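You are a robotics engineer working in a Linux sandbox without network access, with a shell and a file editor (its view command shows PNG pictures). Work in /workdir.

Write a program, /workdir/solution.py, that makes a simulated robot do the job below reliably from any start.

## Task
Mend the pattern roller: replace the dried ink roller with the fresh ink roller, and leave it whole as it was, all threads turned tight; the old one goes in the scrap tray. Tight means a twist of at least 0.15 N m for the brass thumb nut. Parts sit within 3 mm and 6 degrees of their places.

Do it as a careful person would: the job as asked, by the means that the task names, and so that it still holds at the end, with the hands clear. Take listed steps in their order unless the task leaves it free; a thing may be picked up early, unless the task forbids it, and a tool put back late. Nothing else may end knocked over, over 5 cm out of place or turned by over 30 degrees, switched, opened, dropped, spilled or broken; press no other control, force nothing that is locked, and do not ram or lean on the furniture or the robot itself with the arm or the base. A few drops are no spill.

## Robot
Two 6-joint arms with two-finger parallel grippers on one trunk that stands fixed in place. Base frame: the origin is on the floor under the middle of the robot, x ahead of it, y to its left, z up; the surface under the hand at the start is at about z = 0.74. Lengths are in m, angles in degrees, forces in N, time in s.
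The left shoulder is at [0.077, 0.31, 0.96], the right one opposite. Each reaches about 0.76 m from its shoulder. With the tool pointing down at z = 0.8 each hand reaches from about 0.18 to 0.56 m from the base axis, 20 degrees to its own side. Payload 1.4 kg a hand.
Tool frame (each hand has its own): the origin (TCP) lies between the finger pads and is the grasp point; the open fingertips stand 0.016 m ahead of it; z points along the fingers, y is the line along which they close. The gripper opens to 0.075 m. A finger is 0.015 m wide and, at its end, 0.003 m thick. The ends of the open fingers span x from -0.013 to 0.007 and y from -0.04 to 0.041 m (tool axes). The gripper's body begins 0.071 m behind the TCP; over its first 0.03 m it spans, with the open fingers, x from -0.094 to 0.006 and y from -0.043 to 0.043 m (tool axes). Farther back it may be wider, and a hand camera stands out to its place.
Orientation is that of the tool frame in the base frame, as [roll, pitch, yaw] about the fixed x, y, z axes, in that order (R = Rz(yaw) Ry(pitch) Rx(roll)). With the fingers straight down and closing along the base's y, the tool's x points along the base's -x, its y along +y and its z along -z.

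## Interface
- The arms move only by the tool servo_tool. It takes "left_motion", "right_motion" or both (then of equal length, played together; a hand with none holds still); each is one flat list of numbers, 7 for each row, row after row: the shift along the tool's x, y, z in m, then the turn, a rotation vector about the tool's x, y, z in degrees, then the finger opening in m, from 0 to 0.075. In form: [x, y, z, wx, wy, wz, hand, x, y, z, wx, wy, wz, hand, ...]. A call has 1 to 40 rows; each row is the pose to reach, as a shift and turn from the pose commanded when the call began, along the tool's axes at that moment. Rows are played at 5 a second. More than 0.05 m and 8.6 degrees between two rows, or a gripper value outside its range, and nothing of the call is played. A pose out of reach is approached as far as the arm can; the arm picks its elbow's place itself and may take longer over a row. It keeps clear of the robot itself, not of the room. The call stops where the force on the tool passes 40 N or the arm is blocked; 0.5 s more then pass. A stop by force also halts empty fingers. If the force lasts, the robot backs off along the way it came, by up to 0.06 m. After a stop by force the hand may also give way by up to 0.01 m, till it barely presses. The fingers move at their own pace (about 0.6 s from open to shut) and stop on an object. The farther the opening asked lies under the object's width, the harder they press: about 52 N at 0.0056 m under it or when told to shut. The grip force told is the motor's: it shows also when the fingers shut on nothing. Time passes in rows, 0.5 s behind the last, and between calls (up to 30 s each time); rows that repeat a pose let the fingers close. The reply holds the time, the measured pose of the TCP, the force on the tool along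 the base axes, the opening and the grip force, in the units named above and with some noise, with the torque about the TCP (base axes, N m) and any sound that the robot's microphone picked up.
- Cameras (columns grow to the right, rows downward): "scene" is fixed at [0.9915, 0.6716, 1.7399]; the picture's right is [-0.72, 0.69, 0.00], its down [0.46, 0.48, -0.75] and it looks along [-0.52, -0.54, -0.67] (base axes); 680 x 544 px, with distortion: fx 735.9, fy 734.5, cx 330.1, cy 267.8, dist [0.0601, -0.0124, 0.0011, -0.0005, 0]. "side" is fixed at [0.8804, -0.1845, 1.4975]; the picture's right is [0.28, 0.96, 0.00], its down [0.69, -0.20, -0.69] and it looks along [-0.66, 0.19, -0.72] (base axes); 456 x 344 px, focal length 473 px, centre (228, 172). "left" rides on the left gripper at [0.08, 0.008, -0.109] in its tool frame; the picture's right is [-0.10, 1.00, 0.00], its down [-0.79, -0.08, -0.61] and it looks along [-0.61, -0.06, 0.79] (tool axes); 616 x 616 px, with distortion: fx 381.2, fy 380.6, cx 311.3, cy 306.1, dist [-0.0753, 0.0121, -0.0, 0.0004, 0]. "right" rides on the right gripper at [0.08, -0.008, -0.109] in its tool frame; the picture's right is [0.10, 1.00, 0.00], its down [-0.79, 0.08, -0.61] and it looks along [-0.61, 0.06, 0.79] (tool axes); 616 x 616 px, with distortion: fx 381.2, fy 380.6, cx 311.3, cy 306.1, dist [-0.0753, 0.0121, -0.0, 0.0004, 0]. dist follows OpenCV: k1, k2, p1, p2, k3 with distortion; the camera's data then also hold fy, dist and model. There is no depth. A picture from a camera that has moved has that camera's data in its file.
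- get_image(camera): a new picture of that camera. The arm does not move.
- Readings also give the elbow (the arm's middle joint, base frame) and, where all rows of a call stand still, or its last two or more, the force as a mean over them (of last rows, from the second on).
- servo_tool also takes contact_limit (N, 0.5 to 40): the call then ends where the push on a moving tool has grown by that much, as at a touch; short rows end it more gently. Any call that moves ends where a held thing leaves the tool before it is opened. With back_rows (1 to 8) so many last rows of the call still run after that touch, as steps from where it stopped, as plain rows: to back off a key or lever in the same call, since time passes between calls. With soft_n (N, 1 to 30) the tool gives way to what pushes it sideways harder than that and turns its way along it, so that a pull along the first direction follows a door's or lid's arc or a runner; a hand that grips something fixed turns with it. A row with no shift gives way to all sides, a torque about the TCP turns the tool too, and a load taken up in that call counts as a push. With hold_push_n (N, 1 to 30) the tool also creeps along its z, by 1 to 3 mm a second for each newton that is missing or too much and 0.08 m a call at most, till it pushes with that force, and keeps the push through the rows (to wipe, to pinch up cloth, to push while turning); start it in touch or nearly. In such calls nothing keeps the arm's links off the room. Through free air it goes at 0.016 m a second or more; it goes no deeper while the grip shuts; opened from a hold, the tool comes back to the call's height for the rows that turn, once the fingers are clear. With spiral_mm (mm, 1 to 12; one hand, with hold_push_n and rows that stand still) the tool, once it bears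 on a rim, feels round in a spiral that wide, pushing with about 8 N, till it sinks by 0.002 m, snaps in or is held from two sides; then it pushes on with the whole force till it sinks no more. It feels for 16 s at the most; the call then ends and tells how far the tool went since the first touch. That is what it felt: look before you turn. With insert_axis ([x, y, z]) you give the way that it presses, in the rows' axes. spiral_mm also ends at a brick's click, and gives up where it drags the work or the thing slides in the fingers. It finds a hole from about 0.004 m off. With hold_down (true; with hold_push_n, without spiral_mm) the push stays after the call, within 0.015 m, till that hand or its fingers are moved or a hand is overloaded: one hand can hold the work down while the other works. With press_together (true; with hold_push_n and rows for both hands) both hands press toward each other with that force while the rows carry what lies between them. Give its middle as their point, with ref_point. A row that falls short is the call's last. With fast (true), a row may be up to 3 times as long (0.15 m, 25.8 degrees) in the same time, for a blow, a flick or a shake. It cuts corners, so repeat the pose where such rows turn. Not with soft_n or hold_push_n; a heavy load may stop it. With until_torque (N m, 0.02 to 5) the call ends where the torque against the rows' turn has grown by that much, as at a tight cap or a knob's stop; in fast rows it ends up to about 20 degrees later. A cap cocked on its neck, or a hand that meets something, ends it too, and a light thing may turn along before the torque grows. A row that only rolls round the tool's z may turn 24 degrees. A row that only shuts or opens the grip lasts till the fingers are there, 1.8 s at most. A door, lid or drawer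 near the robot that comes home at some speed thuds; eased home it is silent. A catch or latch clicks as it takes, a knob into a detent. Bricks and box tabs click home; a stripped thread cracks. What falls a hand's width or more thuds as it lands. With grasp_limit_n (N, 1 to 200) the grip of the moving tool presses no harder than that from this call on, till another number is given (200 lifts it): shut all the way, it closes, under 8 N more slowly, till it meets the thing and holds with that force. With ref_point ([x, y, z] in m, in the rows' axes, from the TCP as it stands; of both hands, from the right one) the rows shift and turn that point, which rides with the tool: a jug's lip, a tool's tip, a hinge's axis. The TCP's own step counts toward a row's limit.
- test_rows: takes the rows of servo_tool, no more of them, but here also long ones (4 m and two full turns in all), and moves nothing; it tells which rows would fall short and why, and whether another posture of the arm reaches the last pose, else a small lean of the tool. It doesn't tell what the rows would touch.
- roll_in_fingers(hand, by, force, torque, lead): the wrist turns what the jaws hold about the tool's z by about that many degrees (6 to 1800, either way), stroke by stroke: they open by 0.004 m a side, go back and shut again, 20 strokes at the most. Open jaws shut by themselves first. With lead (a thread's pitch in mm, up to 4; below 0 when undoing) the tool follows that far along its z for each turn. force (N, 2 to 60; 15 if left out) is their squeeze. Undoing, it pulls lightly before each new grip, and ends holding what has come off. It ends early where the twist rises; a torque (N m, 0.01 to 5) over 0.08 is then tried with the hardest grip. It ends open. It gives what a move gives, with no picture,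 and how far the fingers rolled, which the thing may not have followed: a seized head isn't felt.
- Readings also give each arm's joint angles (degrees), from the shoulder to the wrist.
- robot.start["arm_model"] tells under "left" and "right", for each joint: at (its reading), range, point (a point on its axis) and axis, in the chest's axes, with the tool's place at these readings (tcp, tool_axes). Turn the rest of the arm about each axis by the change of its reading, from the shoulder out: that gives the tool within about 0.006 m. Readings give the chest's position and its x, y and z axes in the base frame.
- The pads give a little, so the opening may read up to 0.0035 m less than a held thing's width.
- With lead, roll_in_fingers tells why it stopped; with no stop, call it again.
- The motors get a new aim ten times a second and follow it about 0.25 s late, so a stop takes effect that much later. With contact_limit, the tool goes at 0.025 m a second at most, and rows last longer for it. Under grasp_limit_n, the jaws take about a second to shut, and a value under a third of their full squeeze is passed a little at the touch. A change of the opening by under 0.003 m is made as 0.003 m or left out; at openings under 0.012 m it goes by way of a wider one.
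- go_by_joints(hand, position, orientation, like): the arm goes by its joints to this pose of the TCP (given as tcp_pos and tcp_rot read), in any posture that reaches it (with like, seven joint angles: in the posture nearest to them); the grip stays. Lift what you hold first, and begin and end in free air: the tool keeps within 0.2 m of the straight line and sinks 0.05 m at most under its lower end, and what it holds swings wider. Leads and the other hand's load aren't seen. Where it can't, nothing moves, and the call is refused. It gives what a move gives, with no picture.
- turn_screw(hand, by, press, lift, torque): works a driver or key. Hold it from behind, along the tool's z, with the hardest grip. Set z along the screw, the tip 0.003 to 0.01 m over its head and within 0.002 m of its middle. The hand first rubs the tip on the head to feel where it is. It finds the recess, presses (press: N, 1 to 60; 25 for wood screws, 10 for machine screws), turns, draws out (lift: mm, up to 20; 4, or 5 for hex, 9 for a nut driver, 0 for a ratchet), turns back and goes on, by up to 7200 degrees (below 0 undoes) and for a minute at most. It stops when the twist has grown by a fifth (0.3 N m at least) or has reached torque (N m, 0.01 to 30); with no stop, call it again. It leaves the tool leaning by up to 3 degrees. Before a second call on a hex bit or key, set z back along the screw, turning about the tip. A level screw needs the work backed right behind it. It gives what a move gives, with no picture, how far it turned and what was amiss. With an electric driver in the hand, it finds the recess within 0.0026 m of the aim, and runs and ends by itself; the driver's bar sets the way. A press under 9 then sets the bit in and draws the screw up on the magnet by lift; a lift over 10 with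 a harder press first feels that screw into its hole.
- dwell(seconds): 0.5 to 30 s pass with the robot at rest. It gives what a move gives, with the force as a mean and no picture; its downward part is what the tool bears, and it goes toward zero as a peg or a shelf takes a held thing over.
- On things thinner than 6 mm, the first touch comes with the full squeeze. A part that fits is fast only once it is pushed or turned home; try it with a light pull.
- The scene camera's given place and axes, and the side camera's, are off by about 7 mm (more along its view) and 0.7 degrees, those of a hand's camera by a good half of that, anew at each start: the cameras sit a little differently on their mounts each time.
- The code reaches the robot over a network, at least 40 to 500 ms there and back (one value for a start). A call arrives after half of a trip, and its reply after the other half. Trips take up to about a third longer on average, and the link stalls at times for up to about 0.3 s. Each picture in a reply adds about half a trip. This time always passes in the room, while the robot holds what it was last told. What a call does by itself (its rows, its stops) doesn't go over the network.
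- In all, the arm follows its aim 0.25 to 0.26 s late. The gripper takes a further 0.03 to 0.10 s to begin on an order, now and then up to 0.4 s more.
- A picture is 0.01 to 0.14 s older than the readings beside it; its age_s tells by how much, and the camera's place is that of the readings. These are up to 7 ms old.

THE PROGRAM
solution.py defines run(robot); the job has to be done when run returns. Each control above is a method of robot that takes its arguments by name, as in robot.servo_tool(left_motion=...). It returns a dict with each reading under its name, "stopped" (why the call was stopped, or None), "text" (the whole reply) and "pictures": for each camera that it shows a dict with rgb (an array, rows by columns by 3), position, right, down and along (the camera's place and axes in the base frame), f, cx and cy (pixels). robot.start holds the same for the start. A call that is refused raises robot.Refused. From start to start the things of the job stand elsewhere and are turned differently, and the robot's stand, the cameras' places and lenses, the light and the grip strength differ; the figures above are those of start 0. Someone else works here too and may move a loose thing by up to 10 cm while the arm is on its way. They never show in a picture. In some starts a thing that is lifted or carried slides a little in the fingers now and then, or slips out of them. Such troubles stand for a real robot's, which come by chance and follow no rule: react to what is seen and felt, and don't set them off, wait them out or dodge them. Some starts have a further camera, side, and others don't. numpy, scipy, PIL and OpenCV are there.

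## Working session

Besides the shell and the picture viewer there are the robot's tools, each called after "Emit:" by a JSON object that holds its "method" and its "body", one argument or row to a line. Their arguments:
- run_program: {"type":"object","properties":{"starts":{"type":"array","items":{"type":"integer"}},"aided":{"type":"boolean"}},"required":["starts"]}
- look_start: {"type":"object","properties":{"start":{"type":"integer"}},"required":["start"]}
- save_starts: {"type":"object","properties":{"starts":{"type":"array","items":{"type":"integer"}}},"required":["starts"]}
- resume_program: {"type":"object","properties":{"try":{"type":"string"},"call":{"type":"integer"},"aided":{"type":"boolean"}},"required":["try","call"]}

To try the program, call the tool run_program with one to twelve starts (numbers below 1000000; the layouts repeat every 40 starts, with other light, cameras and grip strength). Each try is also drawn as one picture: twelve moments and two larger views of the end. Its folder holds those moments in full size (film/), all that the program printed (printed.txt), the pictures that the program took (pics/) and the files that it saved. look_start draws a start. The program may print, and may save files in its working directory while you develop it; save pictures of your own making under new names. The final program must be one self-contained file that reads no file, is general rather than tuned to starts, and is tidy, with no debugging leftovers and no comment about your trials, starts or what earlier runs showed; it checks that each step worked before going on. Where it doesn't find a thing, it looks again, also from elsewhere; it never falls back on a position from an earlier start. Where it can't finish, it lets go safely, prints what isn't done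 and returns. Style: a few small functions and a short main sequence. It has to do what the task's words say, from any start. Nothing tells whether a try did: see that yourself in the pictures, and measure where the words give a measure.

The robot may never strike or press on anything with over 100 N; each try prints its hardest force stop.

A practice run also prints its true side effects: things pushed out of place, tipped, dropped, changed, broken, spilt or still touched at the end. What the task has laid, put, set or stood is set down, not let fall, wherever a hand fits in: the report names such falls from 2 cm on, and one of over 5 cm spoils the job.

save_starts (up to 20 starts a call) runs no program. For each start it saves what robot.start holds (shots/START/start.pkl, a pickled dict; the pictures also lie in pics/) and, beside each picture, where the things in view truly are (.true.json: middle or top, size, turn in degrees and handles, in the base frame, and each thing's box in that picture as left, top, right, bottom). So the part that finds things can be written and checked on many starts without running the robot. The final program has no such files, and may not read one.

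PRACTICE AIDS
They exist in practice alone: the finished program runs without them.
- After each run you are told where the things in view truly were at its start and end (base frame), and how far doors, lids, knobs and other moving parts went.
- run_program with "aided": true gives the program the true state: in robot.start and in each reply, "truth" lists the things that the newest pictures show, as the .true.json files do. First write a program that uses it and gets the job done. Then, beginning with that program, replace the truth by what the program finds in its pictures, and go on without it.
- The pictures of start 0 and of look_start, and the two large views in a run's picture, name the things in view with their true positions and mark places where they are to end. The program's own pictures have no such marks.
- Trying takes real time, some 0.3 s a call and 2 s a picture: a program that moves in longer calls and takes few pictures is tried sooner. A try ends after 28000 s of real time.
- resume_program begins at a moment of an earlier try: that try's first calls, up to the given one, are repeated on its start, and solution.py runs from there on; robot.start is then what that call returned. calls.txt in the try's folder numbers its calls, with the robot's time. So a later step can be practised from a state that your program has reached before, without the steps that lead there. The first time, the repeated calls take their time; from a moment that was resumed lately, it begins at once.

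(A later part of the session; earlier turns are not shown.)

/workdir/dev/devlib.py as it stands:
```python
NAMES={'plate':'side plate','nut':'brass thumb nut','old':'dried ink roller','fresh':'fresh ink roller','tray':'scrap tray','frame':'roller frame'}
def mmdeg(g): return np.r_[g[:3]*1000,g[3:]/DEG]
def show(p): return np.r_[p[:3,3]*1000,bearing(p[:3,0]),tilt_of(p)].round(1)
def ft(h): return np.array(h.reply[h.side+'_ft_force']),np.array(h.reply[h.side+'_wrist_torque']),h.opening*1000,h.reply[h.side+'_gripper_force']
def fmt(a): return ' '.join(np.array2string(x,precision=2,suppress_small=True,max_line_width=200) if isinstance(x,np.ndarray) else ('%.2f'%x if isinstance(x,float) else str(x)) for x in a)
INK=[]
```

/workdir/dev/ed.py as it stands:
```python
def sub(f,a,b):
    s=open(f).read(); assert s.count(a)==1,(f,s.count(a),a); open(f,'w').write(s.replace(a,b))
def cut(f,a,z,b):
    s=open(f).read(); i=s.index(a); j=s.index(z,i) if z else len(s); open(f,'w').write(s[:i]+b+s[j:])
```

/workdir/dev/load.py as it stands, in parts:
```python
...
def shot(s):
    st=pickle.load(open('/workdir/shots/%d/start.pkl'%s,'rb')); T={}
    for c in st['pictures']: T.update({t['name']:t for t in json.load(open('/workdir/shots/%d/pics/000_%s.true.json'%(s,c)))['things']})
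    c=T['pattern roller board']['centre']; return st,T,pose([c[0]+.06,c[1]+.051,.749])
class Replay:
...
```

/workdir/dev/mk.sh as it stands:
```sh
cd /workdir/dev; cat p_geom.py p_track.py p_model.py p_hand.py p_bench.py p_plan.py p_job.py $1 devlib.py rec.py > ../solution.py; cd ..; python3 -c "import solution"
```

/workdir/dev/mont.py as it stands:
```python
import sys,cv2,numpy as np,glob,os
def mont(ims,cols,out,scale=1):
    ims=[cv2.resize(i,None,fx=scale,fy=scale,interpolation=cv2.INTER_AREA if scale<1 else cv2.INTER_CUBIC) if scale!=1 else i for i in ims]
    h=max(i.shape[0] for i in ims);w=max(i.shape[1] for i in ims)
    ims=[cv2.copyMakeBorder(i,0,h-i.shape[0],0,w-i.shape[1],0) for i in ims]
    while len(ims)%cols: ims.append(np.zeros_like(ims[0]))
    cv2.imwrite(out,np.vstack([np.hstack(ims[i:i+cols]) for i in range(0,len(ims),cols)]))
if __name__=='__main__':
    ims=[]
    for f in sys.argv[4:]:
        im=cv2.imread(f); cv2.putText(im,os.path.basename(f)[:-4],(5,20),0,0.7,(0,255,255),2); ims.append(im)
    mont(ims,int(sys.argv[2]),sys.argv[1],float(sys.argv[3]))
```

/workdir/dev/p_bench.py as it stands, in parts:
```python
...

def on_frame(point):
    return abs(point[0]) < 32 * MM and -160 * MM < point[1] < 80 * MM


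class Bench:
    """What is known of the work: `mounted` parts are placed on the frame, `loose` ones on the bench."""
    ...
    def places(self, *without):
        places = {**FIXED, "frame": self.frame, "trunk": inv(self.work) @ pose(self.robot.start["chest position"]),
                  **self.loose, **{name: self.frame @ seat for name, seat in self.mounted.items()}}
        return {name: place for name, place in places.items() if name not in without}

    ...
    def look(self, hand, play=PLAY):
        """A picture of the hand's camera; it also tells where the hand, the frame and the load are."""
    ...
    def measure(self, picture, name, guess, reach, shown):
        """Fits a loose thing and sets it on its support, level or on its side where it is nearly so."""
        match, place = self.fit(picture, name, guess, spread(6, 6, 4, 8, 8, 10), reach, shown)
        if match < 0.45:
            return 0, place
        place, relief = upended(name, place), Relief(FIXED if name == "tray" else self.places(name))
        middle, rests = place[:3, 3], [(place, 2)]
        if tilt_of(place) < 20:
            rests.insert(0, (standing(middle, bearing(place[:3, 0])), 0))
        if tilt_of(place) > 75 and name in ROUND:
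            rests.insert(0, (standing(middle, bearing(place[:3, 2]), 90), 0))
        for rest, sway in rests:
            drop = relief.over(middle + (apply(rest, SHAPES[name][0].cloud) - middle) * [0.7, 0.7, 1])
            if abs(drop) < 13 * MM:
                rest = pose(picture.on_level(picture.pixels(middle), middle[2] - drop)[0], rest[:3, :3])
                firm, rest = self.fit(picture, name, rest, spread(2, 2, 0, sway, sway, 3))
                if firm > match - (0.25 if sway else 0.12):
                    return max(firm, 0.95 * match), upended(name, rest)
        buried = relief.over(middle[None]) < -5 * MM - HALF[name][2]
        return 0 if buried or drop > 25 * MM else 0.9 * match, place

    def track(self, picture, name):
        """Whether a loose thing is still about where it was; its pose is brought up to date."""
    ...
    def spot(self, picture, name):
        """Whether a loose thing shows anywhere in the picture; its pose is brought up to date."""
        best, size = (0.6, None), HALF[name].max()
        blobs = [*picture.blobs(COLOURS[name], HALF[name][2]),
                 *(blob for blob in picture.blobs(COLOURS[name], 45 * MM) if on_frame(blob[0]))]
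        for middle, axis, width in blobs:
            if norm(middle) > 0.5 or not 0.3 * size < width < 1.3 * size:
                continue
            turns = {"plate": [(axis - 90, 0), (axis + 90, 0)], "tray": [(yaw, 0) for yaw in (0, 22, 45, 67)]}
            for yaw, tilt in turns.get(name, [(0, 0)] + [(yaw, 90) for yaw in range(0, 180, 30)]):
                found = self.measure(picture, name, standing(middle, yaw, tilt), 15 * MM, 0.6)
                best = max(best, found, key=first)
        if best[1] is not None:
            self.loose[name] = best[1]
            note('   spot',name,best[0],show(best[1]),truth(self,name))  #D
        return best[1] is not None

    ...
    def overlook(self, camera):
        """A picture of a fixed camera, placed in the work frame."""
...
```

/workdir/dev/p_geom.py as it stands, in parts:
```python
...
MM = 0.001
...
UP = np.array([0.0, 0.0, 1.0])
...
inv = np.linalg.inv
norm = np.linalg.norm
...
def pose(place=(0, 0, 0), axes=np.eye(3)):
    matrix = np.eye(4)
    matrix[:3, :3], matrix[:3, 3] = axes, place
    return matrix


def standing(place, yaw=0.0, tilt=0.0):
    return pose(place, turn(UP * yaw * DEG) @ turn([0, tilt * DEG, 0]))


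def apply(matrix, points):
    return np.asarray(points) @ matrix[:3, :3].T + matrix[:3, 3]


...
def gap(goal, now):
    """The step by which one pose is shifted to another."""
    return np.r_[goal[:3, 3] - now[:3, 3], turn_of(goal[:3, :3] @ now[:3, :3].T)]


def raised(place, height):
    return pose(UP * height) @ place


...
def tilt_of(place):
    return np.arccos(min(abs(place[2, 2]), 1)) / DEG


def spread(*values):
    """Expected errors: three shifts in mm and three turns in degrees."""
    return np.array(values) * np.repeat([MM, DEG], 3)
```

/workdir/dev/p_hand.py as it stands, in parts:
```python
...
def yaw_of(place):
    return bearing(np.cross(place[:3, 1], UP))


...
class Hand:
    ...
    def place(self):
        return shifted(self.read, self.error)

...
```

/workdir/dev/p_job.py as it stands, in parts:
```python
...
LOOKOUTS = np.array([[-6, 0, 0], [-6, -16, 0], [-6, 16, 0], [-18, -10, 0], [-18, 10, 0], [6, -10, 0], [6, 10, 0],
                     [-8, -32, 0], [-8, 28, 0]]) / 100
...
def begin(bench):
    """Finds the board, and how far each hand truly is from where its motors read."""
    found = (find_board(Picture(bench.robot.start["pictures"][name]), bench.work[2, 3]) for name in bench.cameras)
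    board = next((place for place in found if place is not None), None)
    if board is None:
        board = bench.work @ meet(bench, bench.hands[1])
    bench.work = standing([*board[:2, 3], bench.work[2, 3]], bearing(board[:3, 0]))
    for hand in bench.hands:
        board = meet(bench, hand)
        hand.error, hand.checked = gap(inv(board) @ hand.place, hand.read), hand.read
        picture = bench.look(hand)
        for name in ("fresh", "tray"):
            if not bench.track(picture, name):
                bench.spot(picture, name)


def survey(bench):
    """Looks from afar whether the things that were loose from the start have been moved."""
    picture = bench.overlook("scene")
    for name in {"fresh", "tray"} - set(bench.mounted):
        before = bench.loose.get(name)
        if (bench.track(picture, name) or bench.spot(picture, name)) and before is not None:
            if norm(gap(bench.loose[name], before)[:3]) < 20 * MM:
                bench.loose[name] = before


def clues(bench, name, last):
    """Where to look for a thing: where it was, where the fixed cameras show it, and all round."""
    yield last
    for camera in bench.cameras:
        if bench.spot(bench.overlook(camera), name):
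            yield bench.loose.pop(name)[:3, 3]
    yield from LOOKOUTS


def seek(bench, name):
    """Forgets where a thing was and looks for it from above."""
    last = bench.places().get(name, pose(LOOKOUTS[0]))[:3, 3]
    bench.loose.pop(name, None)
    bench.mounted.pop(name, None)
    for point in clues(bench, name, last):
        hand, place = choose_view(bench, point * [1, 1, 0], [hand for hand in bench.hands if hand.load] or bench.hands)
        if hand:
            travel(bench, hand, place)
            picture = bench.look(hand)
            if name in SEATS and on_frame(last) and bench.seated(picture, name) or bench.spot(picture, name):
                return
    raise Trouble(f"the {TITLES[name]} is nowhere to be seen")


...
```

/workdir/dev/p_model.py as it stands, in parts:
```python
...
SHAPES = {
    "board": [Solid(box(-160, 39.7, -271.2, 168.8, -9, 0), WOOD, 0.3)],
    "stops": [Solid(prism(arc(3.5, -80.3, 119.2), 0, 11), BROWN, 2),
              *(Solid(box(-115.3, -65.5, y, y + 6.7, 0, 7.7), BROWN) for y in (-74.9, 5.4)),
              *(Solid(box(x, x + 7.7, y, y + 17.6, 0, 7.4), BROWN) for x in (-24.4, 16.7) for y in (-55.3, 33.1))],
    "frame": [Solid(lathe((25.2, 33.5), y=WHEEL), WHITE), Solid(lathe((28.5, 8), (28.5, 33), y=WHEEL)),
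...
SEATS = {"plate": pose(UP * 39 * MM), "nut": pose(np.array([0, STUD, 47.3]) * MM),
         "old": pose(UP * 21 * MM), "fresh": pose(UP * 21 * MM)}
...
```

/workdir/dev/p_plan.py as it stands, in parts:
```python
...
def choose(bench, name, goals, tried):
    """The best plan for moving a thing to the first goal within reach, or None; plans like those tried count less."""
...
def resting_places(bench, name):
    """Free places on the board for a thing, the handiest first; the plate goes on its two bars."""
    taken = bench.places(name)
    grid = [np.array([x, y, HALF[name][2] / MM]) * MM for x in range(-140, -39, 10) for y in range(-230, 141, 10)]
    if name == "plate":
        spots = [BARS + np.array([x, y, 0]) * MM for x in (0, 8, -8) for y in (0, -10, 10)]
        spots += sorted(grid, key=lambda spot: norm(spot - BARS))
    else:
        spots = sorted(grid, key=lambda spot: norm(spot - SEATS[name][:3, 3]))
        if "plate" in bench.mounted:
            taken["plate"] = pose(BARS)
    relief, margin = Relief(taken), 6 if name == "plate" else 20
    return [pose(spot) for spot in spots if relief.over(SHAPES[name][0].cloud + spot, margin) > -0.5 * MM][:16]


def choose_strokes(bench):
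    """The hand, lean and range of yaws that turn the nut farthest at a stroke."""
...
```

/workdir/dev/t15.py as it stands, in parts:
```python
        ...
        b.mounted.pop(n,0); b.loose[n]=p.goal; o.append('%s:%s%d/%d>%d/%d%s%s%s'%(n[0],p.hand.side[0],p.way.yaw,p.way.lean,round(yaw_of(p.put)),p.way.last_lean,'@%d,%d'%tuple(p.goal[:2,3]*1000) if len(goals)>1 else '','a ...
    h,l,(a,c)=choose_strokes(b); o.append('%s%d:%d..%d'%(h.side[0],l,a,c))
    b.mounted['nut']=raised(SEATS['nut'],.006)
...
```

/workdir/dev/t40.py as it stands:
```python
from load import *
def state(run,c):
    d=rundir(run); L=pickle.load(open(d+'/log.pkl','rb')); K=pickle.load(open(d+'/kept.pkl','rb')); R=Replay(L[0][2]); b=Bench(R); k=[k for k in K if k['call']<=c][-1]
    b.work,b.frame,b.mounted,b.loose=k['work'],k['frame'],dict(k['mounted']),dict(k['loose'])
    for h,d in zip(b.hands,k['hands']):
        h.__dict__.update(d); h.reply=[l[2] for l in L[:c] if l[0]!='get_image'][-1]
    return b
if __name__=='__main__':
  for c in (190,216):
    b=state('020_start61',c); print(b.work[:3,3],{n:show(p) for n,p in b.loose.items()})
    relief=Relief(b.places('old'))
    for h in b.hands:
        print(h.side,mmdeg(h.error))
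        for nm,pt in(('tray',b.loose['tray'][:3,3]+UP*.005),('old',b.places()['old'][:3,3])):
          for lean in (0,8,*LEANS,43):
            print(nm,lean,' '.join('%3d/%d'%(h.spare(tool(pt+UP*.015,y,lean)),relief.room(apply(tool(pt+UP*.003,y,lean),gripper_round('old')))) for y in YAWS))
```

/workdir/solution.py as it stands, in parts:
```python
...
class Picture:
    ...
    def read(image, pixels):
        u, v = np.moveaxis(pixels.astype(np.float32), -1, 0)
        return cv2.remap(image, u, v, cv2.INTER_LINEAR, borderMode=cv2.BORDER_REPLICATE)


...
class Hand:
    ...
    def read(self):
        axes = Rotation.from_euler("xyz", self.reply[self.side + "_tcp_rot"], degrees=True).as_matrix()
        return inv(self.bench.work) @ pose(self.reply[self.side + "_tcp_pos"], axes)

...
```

View /workdir/runs/021_start61/pics/000_scene.png

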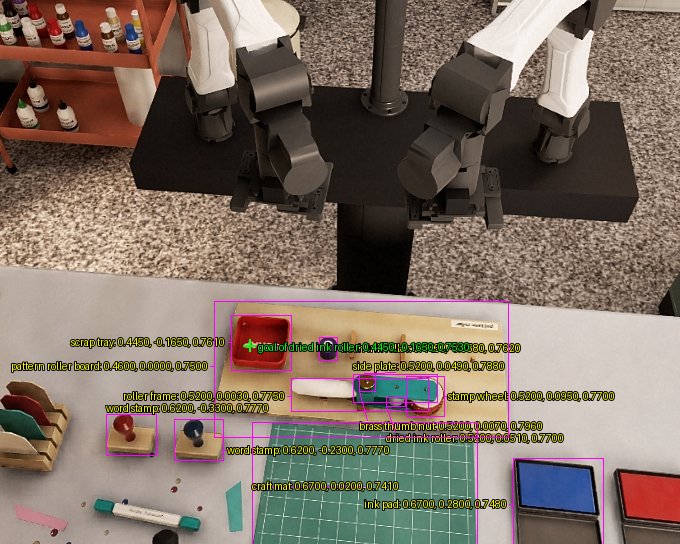

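View /workdir/runs/020_start61/film.png

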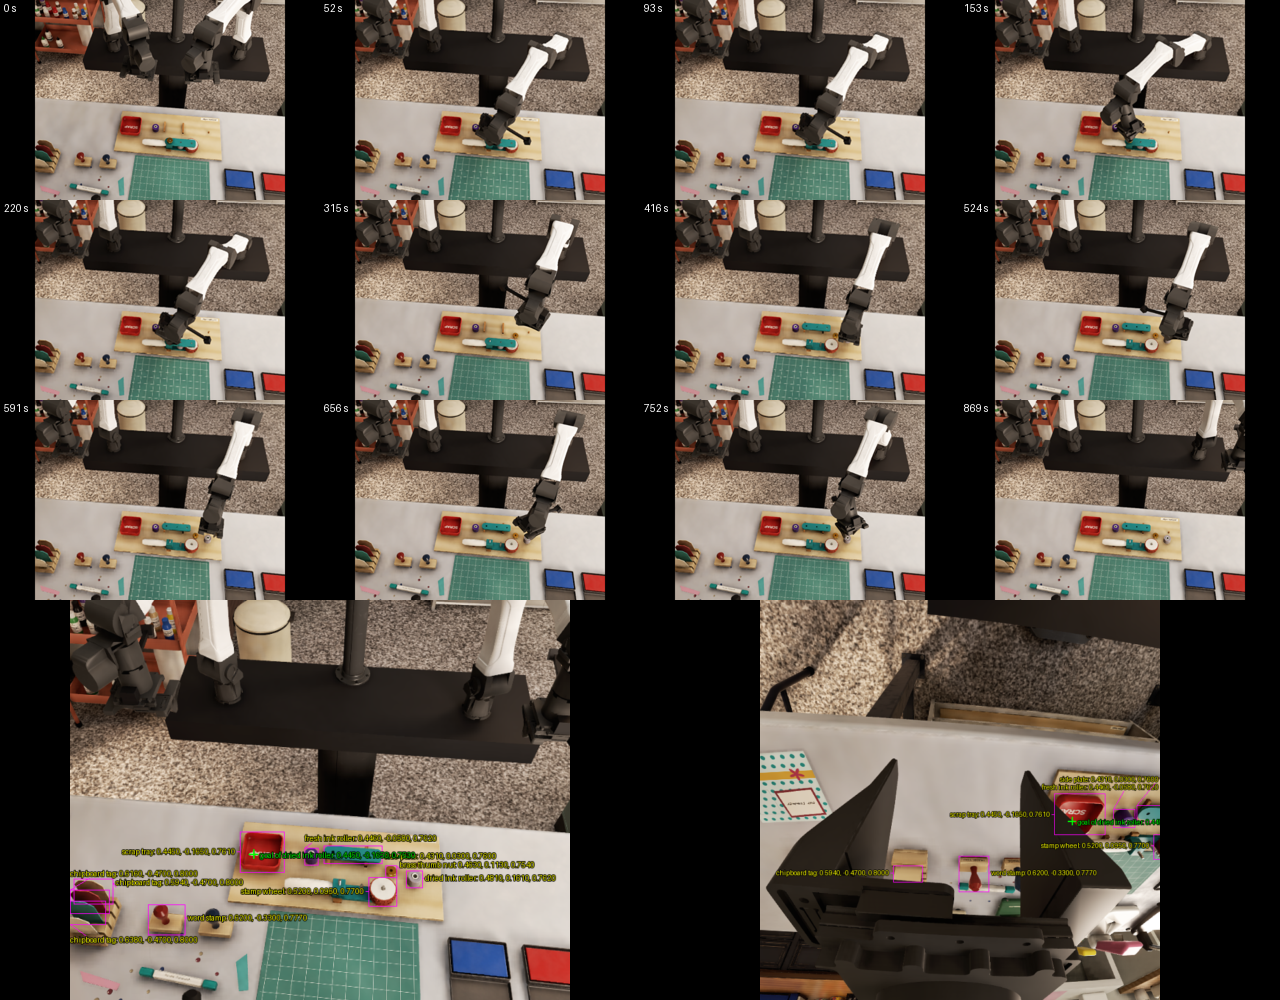

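```bash
cd /workdir/dev; cat > t41.py <<'E'
from load import *
for s in map(int,sys.argv[1:]):
    st,T,W=shot(s); t0=time.time()
    b=Bench(Replay(st)); b.work=W; b.robot.get_image=lambda camera:st; o=[]
    tr={n:apply(inv(W),T[NAMES[n]]['centre']) for n in('tray','fresh','old','nut','plate')}
    for cam in b.cameras:
        pic=b.overlook(cam)
        for n in tr:
            rows=[]; _m=Bench.measure
            def m(p,name,guess,*a):
                r=_m(b,p,name,guess,*a)
                if r[0]>.55: rows.append(r)
                return r
            b.measure=m; mo=dict(b.mounted); b.spot(pic,n); b.loose.clear()
            good=max([r[0] for r in rows if norm(r[1][:3,3]-tr[n])<.015],default=0); bad=[r for r in rows if norm(r[1][:3,3]-tr[n])>=.015]
            if n in('tray','fresh') and good<.7: o.append('%s:%s good %.2f'%(cam,n,good))
            if bad: r=max(bad,key=first); o.append('%s:%s FALSE %.2f(%.2f)@%s'%(cam,n,r[0],good,show(r[1]).round().astype(int)))
    print(s,(tr['tray']*1000).round()[:2],(tr['fresh']*1000).round()[:2],' | '.join(o),flush=True)
E
export OMP_NUM_THREADS=1; (python3 t41.py $(seq 0 19) > o1 2>&1 &) ; timeout 560 python3 t41.py $(seq 20 39) > o2 2>&1; cat o1 o2
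```

```text
0 [ -75. -216.] [  0. 122.] scene:plate FALSE 0.69(0.00)@[ 9 12 55  0  0] | side:plate FALSE 0.72(0.00)@[ 8 -4 54  3  5]
1 [ -75. -216.] [-59. 147.] scene:plate FALSE 0.80(0.00)@[14 -4 54  5  6] | side:fresh good 0.66 | side:nut FALSE 0.83(0.00)@[ -3 -58  58  61   0] | side:plate FALSE 0.67(0.69)@[ -6 -10  54  -3   8]
2 [ -75. -216.] [  7. 105.] scene:plate FALSE 0.61(0.00)@[19  1 55  1  0] | side:fresh FALSE 0.69(0.76)@[12 86 40 21 90] | side:plate FALSE 0.72(0.00)@[  4 -11  56   1   0]
3 [ -75. -216.] [-117.  145.] scene:plate FALSE 0.68(0.00)@[15  7 56  1  0] | side:plate FALSE 0.73(0.00)@[ 7 -7 56  0  0]
4 [ -75. -216.] [-135.  132.] scene:plate FALSE 0.57(0.00)@[ 14 -13  56   0   0] | side:plate FALSE 0.60(0.00)@[   4   11   46 -180    0]
5 [ -75. -216.] [-100.   77.] scene:plate FALSE 0.81(0.00)@[13 -5 54  4  4] | side:plate FALSE 0.70(0.69)@[ 2 15 44  0  0]
6 [ -75. -216.] [-101.   80.] scene:plate FALSE 0.79(0.00)@[12 11 57 -2  5] | side:tray FALSE 0.71(1.00)@[113 356  12  84  36] | side:plate FALSE 0.74(0.00)@[10 -3 56  0  0]
7 [ -75. -216.] [-78. 164.] scene:plate FALSE 0.84(0.00)@[11 -6 55  3  4] | side:fresh good 0.69 | side:nut FALSE 0.78(0.00)@[ -6 -55  58  36   0] | side:plate FALSE 0.75(0.00)@[-10 -18  56  -1   0]
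8 [ -75. -216.] [-80.  33.] side:tray FALSE 0.69(0.98)@[125 364   3   2   0] | side:plate FALSE 0.58(0.00)@[15  1 55  1  0]
9 [ -75. -216.] [-55.  42.] scene:fresh FALSE 0.77(0.95)@[ -13   29   53 -172    5] | scene:plate FALSE 0.80(0.00)@[14 -4 54  5  5] | side:plate FALSE 0.67(0.00)@[ 9  8 55 -1  0]
10 [ -75. -216.] [-126.  123.] scene:plate FALSE 0.67(0.00)@[11 -3 54  4  6] | side:plate FALSE 0.65(0.72)@[ 2 15 44  0  0]
11 [ -75. -216.] [-109.   88.] scene:plate FALSE 0.57(0.00)@[13  2 50  6 13] | side:fresh good 0.69
12 [ -75. -216.] [-94. 156.] scene:plate FALSE 0.74(0.00)@[19 -3 55  0  0] | side:plate FALSE 0.73(0.00)@[ 6  8 55  0  0]
13 [ -75. -216.] [-56. -48.] scene:plate FALSE 0.55(0.63)@[  10    1   56 -180    0] | side:plate FALSE 0.73(0.00)@[ -4 -15  55   0   0]
14 [ -75. -216.] [-51. 142.] scene:plate FALSE 0.61(0.00)@[  20   -1   56 -169   10] | side:nut FALSE 0.72(0.00)@[ -1 -57  58  90   0]
15 [ -75. -216.] [-63. 196.] scene:fresh good 0.63 | scene:plate FALSE 0.81(0.00)@[ 9 -1 53  4  6] | side:fresh good 0.59 | side:plate FALSE 0.71(0.00)@[  9  11  55 180   0]
16 [ -75. -216.] [-101.   72.] scene:plate FALSE 0.63(0.73)@[  14    1   56 -180    0] | side:nut FALSE 0.83(0.68)@[  8 -51  58 144   0] | side:plate FALSE 0.77(0.00)@[ 13 -13  55   2   4]
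17 [ -75. -216.] [-153.  136.] scene:plate FALSE 0.72(0.00)@[ 9 -8 55  1  9] | side:plate FALSE 0.76(0.00)@[ 6  6 56  0  0]
18 [-119.   82.] [ 50. -17.] scene:plate FALSE 0.60(0.00)@[13 -3 56  1  0] | side:fresh good 0.67 | side:plate FALSE 0.68(0.00)@[  12   16   55 -180    0]
20 [ -75. -216.] [-70.  63.] side:nut FALSE 0.72(0.69)@[-12 -38  58 -20   0] | side:plate FALSE 0.72(0.00)@[ -22    8   58 -175    4]
21 [ -75. -216.] [ -74. -109.] scene:plate FALSE 0.63(0.72)@[  10    2   55 -180    0]
22 [ -75. -216.] [ 39. 114.] scene:plate FALSE 0.76(0.00)@[13 -4 54  4  5] | side:fresh good 0.66 | side:plate FALSE 0.58(0.00)@[-12  -8  56   0   0]
23 [ -75. -216.] [-186.  155.] side:fresh good 0.63 | side:plate FALSE 0.62(0.00)@[ 11 -10  56   0   0]
24 [ -75. -216.] [-147.   75.] scene:plate FALSE 0.78(0.00)@[ 8 -3 56  0  0] | side:fresh good 0.00 | side:plate FALSE 0.69(0.61)@[  0 -10  52 180   6]
25 [ -75. -216.] [-26. 115.] scene:plate FALSE 0.63(0.00)@[ 13 -10  56   1   0] | side:plate FALSE 0.60(0.00)@[12 12 55  0  0]
26 [ -75. -216.] [ 36. 116.] scene:plate FALSE 0.74(0.00)@[12  1 56  0  0]
27 [ -75. -216.] [-186.   78.] scene:plate FALSE 0.76(0.00)@[ 8 -5 54  3  5] | side:fresh good 0.00 | side:old FALSE 0.59(0.00)@[-176   76    6   87   90] | side:plate FALSE 0.65(0.00)@[  14   -9   56 -178    0]
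28 [ -75. -216.] [-45. 141.] scene:plate FALSE 0.66(0.75)@[  11    2   56 -180    0] | side:fresh good 0.70 | side:plate FALSE 0.69(0.00)@[  11  -12   56 -179    0]
29 [ -75. -216.] [-86.  38.] scene:plate FALSE 0.65(0.76)@[  10   -2   56 -180    0]
30 [ -75. -216.] [-101.   37.] scene:plate FALSE 0.66(0.71)@[ 15   6  57 176   5] | side:plate FALSE 0.74(0.00)@[ 10 -18  55   1   0]
31 [ -75. -216.] [ 66. 133.] scene:fresh good 0.65 | scene:plate FALSE 0.59(0.00)@[ 13 -17  56   0   0] | side:plate FALSE 0.76(0.00)@[  10   -2   56 -180    0]
32 [ -75. -216.] [-106.   89.] scene:plate FALSE 0.83(0.00)@[14 -4 54  5  5] | side:nut FALSE 0.74(0.00)@[  0 -58  58  97   2]
33 [ -75. -216.] [-78. 160.] scene:plate FALSE 0.75(0.00)@[10 -7 55  3  4] | side:plate FALSE 0.64(0.00)@[ 8  9 55  0  0]
34 [ -75. -216.] [-146.   84.] scene:plate FALSE 0.63(0.00)@[10  8 55  0  0] | side:plate FALSE 0.71(0.00)@[10 -6 55  2  9]
35 [ -75. -216.] [-173.  124.] scene:fresh good 0.64 | scene:plate FALSE 0.80(0.00)@[14 -1 53  4  4] | side:fresh good 0.55 | side:plate FALSE 0.63(0.64)@[-11 -12  55 177   9]
36 [ -75. -216.] [-57. -20.] scene:plate FALSE 0.67(0.75)@[  12    6   55 -180    0] | side:nut FALSE 0.83(0.00)@[ -8 -58  58  67   0] | side:plate FALSE 0.68(0.63)@[-12  -4  55 173  15]
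37 [ -75. -216.] [-121.  140.] side:fresh good 0.66 | side:plate FALSE 0.67(0.00)@[  12  -10   56 -178    0]
38 [ -75. -216.] [-27. 121.] scene:plate FALSE 0.65(0.76)@[  10    0   56 -180    0] | side:plate FALSE 0.81(0.82)@[ 1 14 44  0  0]
39 [ -75. -216.] [-109.  164.] scene:plate FALSE 0.59(0.68)@[  16    3   56 -179    0] | side:fresh good 0.68 | side:nut FALSE 0.77(0.79)@[ -9 -58  58  57   0] | side:plate FALSE 0.67(0.00)@[-16 -23  56   1   0]
```

```bash
cd /workdir/dev; cat ed.py; mkdir -p bak3; cp p_*.py bak3/; python3 - <<'E'
from ed import *
sub('p_bench.py','''def on_frame(point):
''','''def off_board(point):
    corners = SHAPES["board"][0].points
    return norm((point - point.clip(corners.min(0), corners.max(0)))[:2])


def on_frame(point):
''')
sub('p_bench.py','''        middle, rests = place[:3, 3], [(place, 2)]
''','''        middle, rests = place[:3, 3], [(place, 2)] * (name != "tray")
''')
sub('p_bench.py','''        for rest, sway in rests:
''','''        for rest, sway in rests:
''')
E
grep -n "def measure" -A 24 p_bench.py
```

```text
def sub(f,a,b):
    s=open(f).read(); assert s.count(a)==1,(f,s.count(a),a); open(f,'w').write(s.replace(a,b))
def cut(f,a,z,b):
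    s=open(f).read(); i=s.index(a); j=s.index(z,i) if z else len(s); open(f,'w').write(s[:i]+b+s[j:])
113:    def measure(self, picture, name, guess, reach, shown):
114-        """Fits a loose thing and sets it on its support, level or on its side where it is nearly so."""
115-        match, place = self.fit(picture, name, guess, spread(6, 6, 4, 8, 8, 10), reach, shown)
116-        if match < 0.45:
117-            return 0, place
118-        place, relief = upended(name, place), Relief(FIXED if name == "tray" else self.places(name))
119-        middle, rests = place[:3, 3], [(place, 2)] * (name != "tray")
120-        if tilt_of(place) < 20:
121-            rests.insert(0, (standing(middle, bearing(place[:3, 0])), 0))
122-        if tilt_of(place) > 75 and name in ROUND:
123-            rests.insert(0, (standing(middle, bearing(place[:3, 2]), 90), 0))
124-        for rest, sway in rests:
125-            drop = relief.over(middle + (apply(rest, SHAPES[name][0].cloud) - middle) * [0.7, 0.7, 1])
126-            if abs(drop) < 13 * MM:
127-                rest = pose(picture.on_level(picture.pixels(middle), middle[2] - drop)[0], rest[:3, :3])
128-                firm, rest = self.fit(picture, name, rest, spread(2, 2, 0, sway, sway, 3))
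129-                if firm > match - (0.25 if sway else 0.12):
130-                    return max(firm, 0.95 * match), upended(name, rest)
131-        buried = relief.over(middle[None]) < -5 * MM - HALF[name][2]
132-        return 0 if buried or drop > 25 * MM else 0.9 * match, place
133-
134-    def track(self, picture, name):
135-        """Whether a loose thing is still about where it was; its pose is brought up to date."""
136-        if name not in self.loose:
137-            return False
```

```bash
cd /workdir/dev; python3 - <<'E'
from ed import *
sub('p_bench.py','''[(place, 2)] * (name != "tray")''','''[(place, 2)]''')
sub('p_bench.py','''        if match < 0.45:
            return 0, place
        place, relief''','''        if match < 0.45 or name == "tray" and tilt_of(place) > 15:
            return 0, place
        place, relief''')
sub('p_bench.py','''            if norm(middle) > 0.5 or not 0.3 * size < width < 1.3 * size:''','''            if off_board(middle) > (0.15 if name == "tray" else 0.3) or not 0.3 * size < width < 1.3 * size:''')
cut('p_job.py','''        picture = bench.look(hand)
        for name in ("fresh", "tray"):''','def clues','''        picture = bench.look(hand)
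        for name in ("fresh", "tray"):
            if not bench.track(picture, name):
                bench.spot(picture, name)
    for name in ("fresh", "tray"):
        if name not in bench.loose:
            seek(bench, name)


def survey(bench):
    """Looks from afar at the things that were loose from the start, and from close by if one seems moved."""
    picture = bench.overlook("scene")
    for name in {"fresh", "tray"} & set(bench.loose):
        before = bench.loose[name]
        if bench.track(picture, name) or bench.spot(picture, name):
            if norm(gap(bench.loose[name], before)[:3]) < 20 * MM:
                bench.loose[name] = before
            else:
                seek(bench, name)


''')
sub('p_job.py','''    yield last
    for camera''','''    if last is not None:
        yield last
    for camera''')
sub('p_job.py','''    last = bench.places().get(name, pose(LOOKOUTS[0]))[:3, 3]
''','''    last = bench.places()[name][:3, 3] if name in bench.places() else None
''')
E
grep -n "def seek" -A 16 p_job.py; grep -n "def clues" -A 10 p_job.py
```

```text
84:def seek(bench, name):
85-    """Forgets where a thing was and looks for it from above."""
86-    last = bench.places()[name][:3, 3] if name in bench.places() else None
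87-    bench.loose.pop(name, None)
88-    bench.mounted.pop(name, None)
89-    for point in clues(bench, name, last):
90-        hand, place = choose_view(bench, point * [1, 1, 0], [hand for hand in bench.hands if hand.load] or bench.hands)
91-        if hand:
92-            travel(bench, hand, place)
93-            picture = bench.look(hand)
94-            if name in SEATS and on_frame(last) and bench.seated(picture, name) or bench.spot(picture, name):
95-                return
96-    raise Trouble(f"the {TITLES[name]} is nowhere to be seen")
97-
98-
99-def confirm(bench, hand, name):
100-    """Looks where a thing has come to rest."""
74:def clues(bench, name, last):
75-    """Where to look for a thing: where it was, where the fixed cameras show it, and all round."""
76-    if last is not None:
77-        yield last
78-    for camera in bench.cameras:
79-        if bench.spot(bench.overlook(camera), name):
80-            yield bench.loose.pop(name)[:3, 3]
81-    yield from LOOKOUTS
82-
83-
84-def seek(bench, name):
```

```bash
cd /workdir/dev; python3 - <<'E'
from ed import *
sub('p_job.py','''    if last is not None:
        yield last
''','''    yield last
''')
sub('p_job.py','''    last = bench.places()[name][:3, 3] if name in bench.places() else None
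''','''    last = bench.places().get(name, pose(LOOKOUTS[0]))[:3, 3]
''')
sub('p_job.py','''        if name not in bench.loose:
            seek(bench, name)


def survey''','''        if name not in bench.loose:
            bench.spot(bench.overlook("scene"), name)
            seek(bench, name)


def survey''')
sub('p_plan.py','''        spots = sorted(grid, key=lambda spot: norm(spot - SEATS[name][:3, 3]))
''','''        towards = taken["tray"][:3, 3] / 2 if name == "old" else SEATS[name][:3, 3]
        spots = sorted(grid, key=lambda spot: norm(spot - towards))
''')
E
cat > t42.py <<'E'
from t40 import *
import load
LOG=[]; load.note=lambda *a: LOG.append(fmt(a))
rng=np.random.default_rng(int(sys.argv[1]))
for s in map(int,sys.argv[2:]):
  st,T,W=shot(s)
  for rep in range(4):
    b=Bench(Replay(st)); b.work=W; o=[]
    for h in b.hands: h.error=rng.normal(size=6)*spread(8,14,4,2.5,2,2.5)
    for n in('fresh','tray'): t=T[NAMES[n]]; b.loose[n]=standing(apply(inv(W),t['centre']),t['yaw']+90,t['tilt'])
    def mv(n,goals):
        p=choose(b,n,goals,[])
        if p is None: o.append(n+':NONE'); return False
        b.mounted.pop(n,0); b.loose[n]=p.goal; o.append('%s:%s%d/%d>%d%s%s'%(n[0],p.hand.side[0],p.way.yaw,p.way.lean,round(yaw_of(p.put)),'@%d,%d'%tuple(p.goal[:2,3]*1000) if len(goals)>1 else '',LOG[-1].split()[-1].replace(',',''))); return True
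    h,l,(a,c)=choose_strokes(b); o.append('%s%d:%d..%d'%(h.side[0],l,a,c))
    b.mounted['nut']=raised(SEATS['nut'],.006)
    mv('nut',resting_places(b,'nut')); mv('plate',resting_places(b,'plate'))
    g=[pose(b.loose['tray'][:3,3]+UP*.005)]
    if not mv('old',g): mv('old',resting_places(b,'old')); mv('old',g)
    if tilt_of(b.loose['fresh'])>6: mv('fresh',resting_places(b,'fresh'))
    if not mv('fresh',[SEATS['fresh']]): mv('fresh',resting_places(b,'fresh')); mv('fresh',[SEATS['fresh']])
    mv('plate',[SEATS['plate']]); mv('nut',[raised(SEATS['nut'],.006)])
    print(s,' '.join(o),flush=True)
E
export OMP_NUM_THREADS=1; (timeout 570 python3 t42.py 1 21 1 6 35 > o1 2>&1 &) ; timeout 560 python3 t42.py 2 36 13 15 30 > o2 2>&1; sleep 15; cat o1 o2
```

```text
21 l29:-90..30 n:l-30/22>-30@-60,60(41) p:l-90/22>-90@-90,-19(37) o:l-90/36>-50(40) f:l-90/22>-90(44) p:l-90/22>-90(37) n:l-30/22>-30(41)
21 l29:-100..30 n:l-10/22>-10@-60,60(41) p:l-90/22>-90@-90,-19(37) o:r90/36>90(40) f:l-90/22>-90(44) p:l-90/22>-90(37) n:l-10/22>-10(41)
21 l29:-90..30 n:l-30/22>-30@-60,60(41) p:l-90/29>-90@-90,-19(35) o:l-90/36>-70(40) f:l-90/29>-90(42) p:l-90/29>-90(35) n:l-30/22>-30(41)
21 l29:-100..30 n:l-10/22>-10@-60,60(41) p:l-90/22>-90@-90,-19(36) o:l-90/36>-70(40) f:l-90/22>-90(44) p:l-90/22>-90(36) n:l-10/22>-10(41)
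1 l29:-100..30 n:l-30/22>-30@-50,-110(41) p:l-90/22>-90@-90,-30(37) o:l-90/36>-70(40) f:l-90/22>-90(44) p:l-90/22>-90(37) n:l-30/22>-30(41)
1 r29:-40..100 n:r10/22>10@-50,-110(41) p:l-90/22>-90@-90,-30(36) o:r90/36>90(40) f:l-90/22>-90(44) p:l-90/22>-90(36) n:r10/22>10(41)
1 l36:-100..30 n:l-30/22>-30@-50,-110(41) p:l-90/22>-90@-90,-30(36) o:l-90/36>-70(40) f:l-90/22>-90(44) p:l-90/22>-90(36) n:l-30/22>-30(41)
1 r22:-40..90 n:l-10/22>-10@-50,-110(41) p:l-90/22>-90@-90,-30(37) o:r90/36>90(40) f:l-90/15>-90(44) p:l-90/22>-90(37) n:l-10/22>-10(41)
6 l36:-100..40 n:l-30/22>-30@-50,-110(41) p:l-90/29>-90@-90,-30(35) o:l-90/36>-70(40) f:l-90/22>-90(43) p:l-90/29>-90(35) n:l-30/22>-30(41)
6 l22:-100..40 n:l-10/22>-10@-50,-110(41) p:l-90/15>-90@-90,-30(38) o:l-90/29>-50(40) f:l-90/15>-90(46) p:l-90/15>-90(38) n:l-10/22>-10(41)
6 l15:-115..65 n:l-10/15>-10@-50,-110(43) p:l-90/15>-90@-90,-30(39) o:l-90/22>-50(42) f:l-90/15>-90(46) p:l-90/15>-90(39) n:l-10/15>-10(43)
6 l36:-100..30 n:l-10/29>-10@-50,-110(40) p:l-90/29>-90@-90,-30(35) o:l-90/36>-50(40) f:l-90/22>-90(43) p:l-90/29>-90(35) n:l-10/29>-10(40)
35 l29:-110..40 n:l-10/22>-10@-50,-110(41) p:l-90/15>-90@-90,-30(38) o:l-90/29>-50(41) f:l-79/15>-90@-60,70(49) f:l-90/15>-90(46) p:l-90/15>-90(38) n:l-10/22>-10(41)
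35 r29:-30..100 n:r10/22>10@-50,-110(41) p:l-90/22>-90@-90,-30(36) o:r90/36>90(40) f:l-79/15>-90@-60,70(49) f:l-90/22>-90(44) p:l-90/22>-90(36) n:r10/22>10(41)
35 r29:-30..100 n:r10/22>10@-50,-110(41) p:l-90/22>-90@-90,-30(36) o:r90/36>90(40) f:l-79/15>-90@-60,70(49) f:l-90/22>-90(44) p:l-90/22>-90(36) n:r10/22>10(41)
35 l15:-110..40 n:l-30/15>-30@-50,-110(43) p:l-90/15>-90@-90,-30(39) o:l-90/29>-70(42) f:l-79/15>-90@-60,70(49) f:l-90/15>-90(46) p:l-90/15>-90(39) n:l-30/15>-30(43)
36 l29:-100..40 n:l-10/22>-10@-50,-110(41) p:l-90/22>-90@-98,-30(31) o:r90/36>90(40) f:l-10/15>-90(43) p:l-90/22>-90(37) n:l-10/22>-10(41)
36 l29:-100..40 n:l-10/22>-10@-50,-110(41) p:l-90/22>-90@-98,-30(33) o:l-90/36>-70(40) f:l-10/15>-90(43) p:l-90/22>-90(37) n:l-10/22>-10(41)
36 r29:-30..100 n:r50/22>50@-50,-110(41) p:r90/36>90@-98,-30(26) o:r90/36>90(40) f:l-10/36>-90(39) p:l-90/36>-90(33) n:r50/22>50(41)
36 l29:-90..30 n:l-30/22>-30@-50,-110(40) p:l-90/36>-90@-98,-30(26) o:l-90/36>-50(40) f:l-10/29>-90(40) p:l-90/29>-90(35) n:l-30/22>-30(40)
13 l29:-90..40 n:l-10/22>-10@-50,-110(41) p:l-90/29>-90@-98,-30(30) o:l-90/36>-70(40) f:l10/22>-90(41) p:l-90/29>-90(35) n:l-10/22>-10(41)
13 l15:-115..65 n:l-10/15>-10@-50,-110(43) p:l-90/15>-90@-98,-30(33) o:l-90/22>-50(43) f:l10/15>-90(44) p:l-90/15>-90(39) n:l-10/15>-10(43)
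13 l29:-90..40 n:l-10/22>-10@-50,-110(41) p:l-90/22>-90@-98,-30(30) o:l-90/29>-50(41) f:l10/22>-90(42) p:l-90/22>-90(35) n:l-10/22>-10(41)
13 l15:-120..60 n:l-10/15>-10@-50,-110(43) p:l-90/15>-90@-98,-30(33) o:l-90/22>-50(42) f:l10/15>-90(44) p:l-90/15>-90(39) n:l-10/15>-10(43)
15 l22:-90..40 n:l-10/22>-10@-50,-110(41) p:l-90/22>-90@-90,-30(37) o:l-90/29>-70(42) f:l96/29>90@-60,70(38) f:l-90/15>-90(44) p:l-90/22>-90(37) n:l-10/22>-10(41)
15 l15:-115..65 n:l-10/15>-10@-50,-110(43) p:l-90/15>-90@-90,-30(39) o:l-90/22>-70(44) f:l-84/29>-130@-60,70(37) f:l-90/15>-90(46) p:l-90/15>-90(39) n:l-10/15>-10(43)
15 l15:-120..60 n:l-10/15>-10@-50,-110(43) p:l-90/15>-90@-90,-30(39) o:l-90/22>-50(43) f:l96/29>90@-60,70(38) f:l-90/15>-90(46) p:l-90/15>-90(39) n:l-10/15>-10(43)
15 l15:-110..70 n:l-10/15>-10@-50,-110(43) p:l-90/15>-90@-90,-30(39) o:l-90/22>-90(44) f:l96/29>90@-60,70(38) f:l-90/15>-90(46) p:l-90/15>-90(39) n:l-10/15>-10(43)
30 l22:-90..50 n:l-10/22>-10@-50,-110(41) p:l-90/22>-90@-140,-30(36) o:l-90/29>-70(42) f:l-90/15>-90(45) p:l-90/22>-90(36) n:l-10/22>-10(41)
30 l22:-100..40 n:l-10/22>-10@-50,-110(41) p:l-90/15>-90@-140,-30(37) o:l-90/29>-70(42) f:l-90/15>-90(46) p:l-90/15>-90(37) n:l-10/22>-10(41)
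30 l15:-120..60 n:l-10/15>-10@-50,-110(43) p:l-90/15>-90@-140,-30(38) o:l-90/22>-50(43) f:l-90/15>-90(46) p:l-90/15>-90(38) n:l-10/15>-10(43)
30 l15:-110..70 n:l-10/15>-10@-50,-110(43) p:l-90/15>-90@-140,-30(38) o:l-90/22>-70(44) f:l-90/15>-90(46) p:l-90/15>-90(38) n:l-10/15>-10(43)
```

```bash
cd /workdir; sh dev/mk.sh; python3 -c "import ast;ast.parse(open('solution.py').read())"
```

```text
(no output)
```

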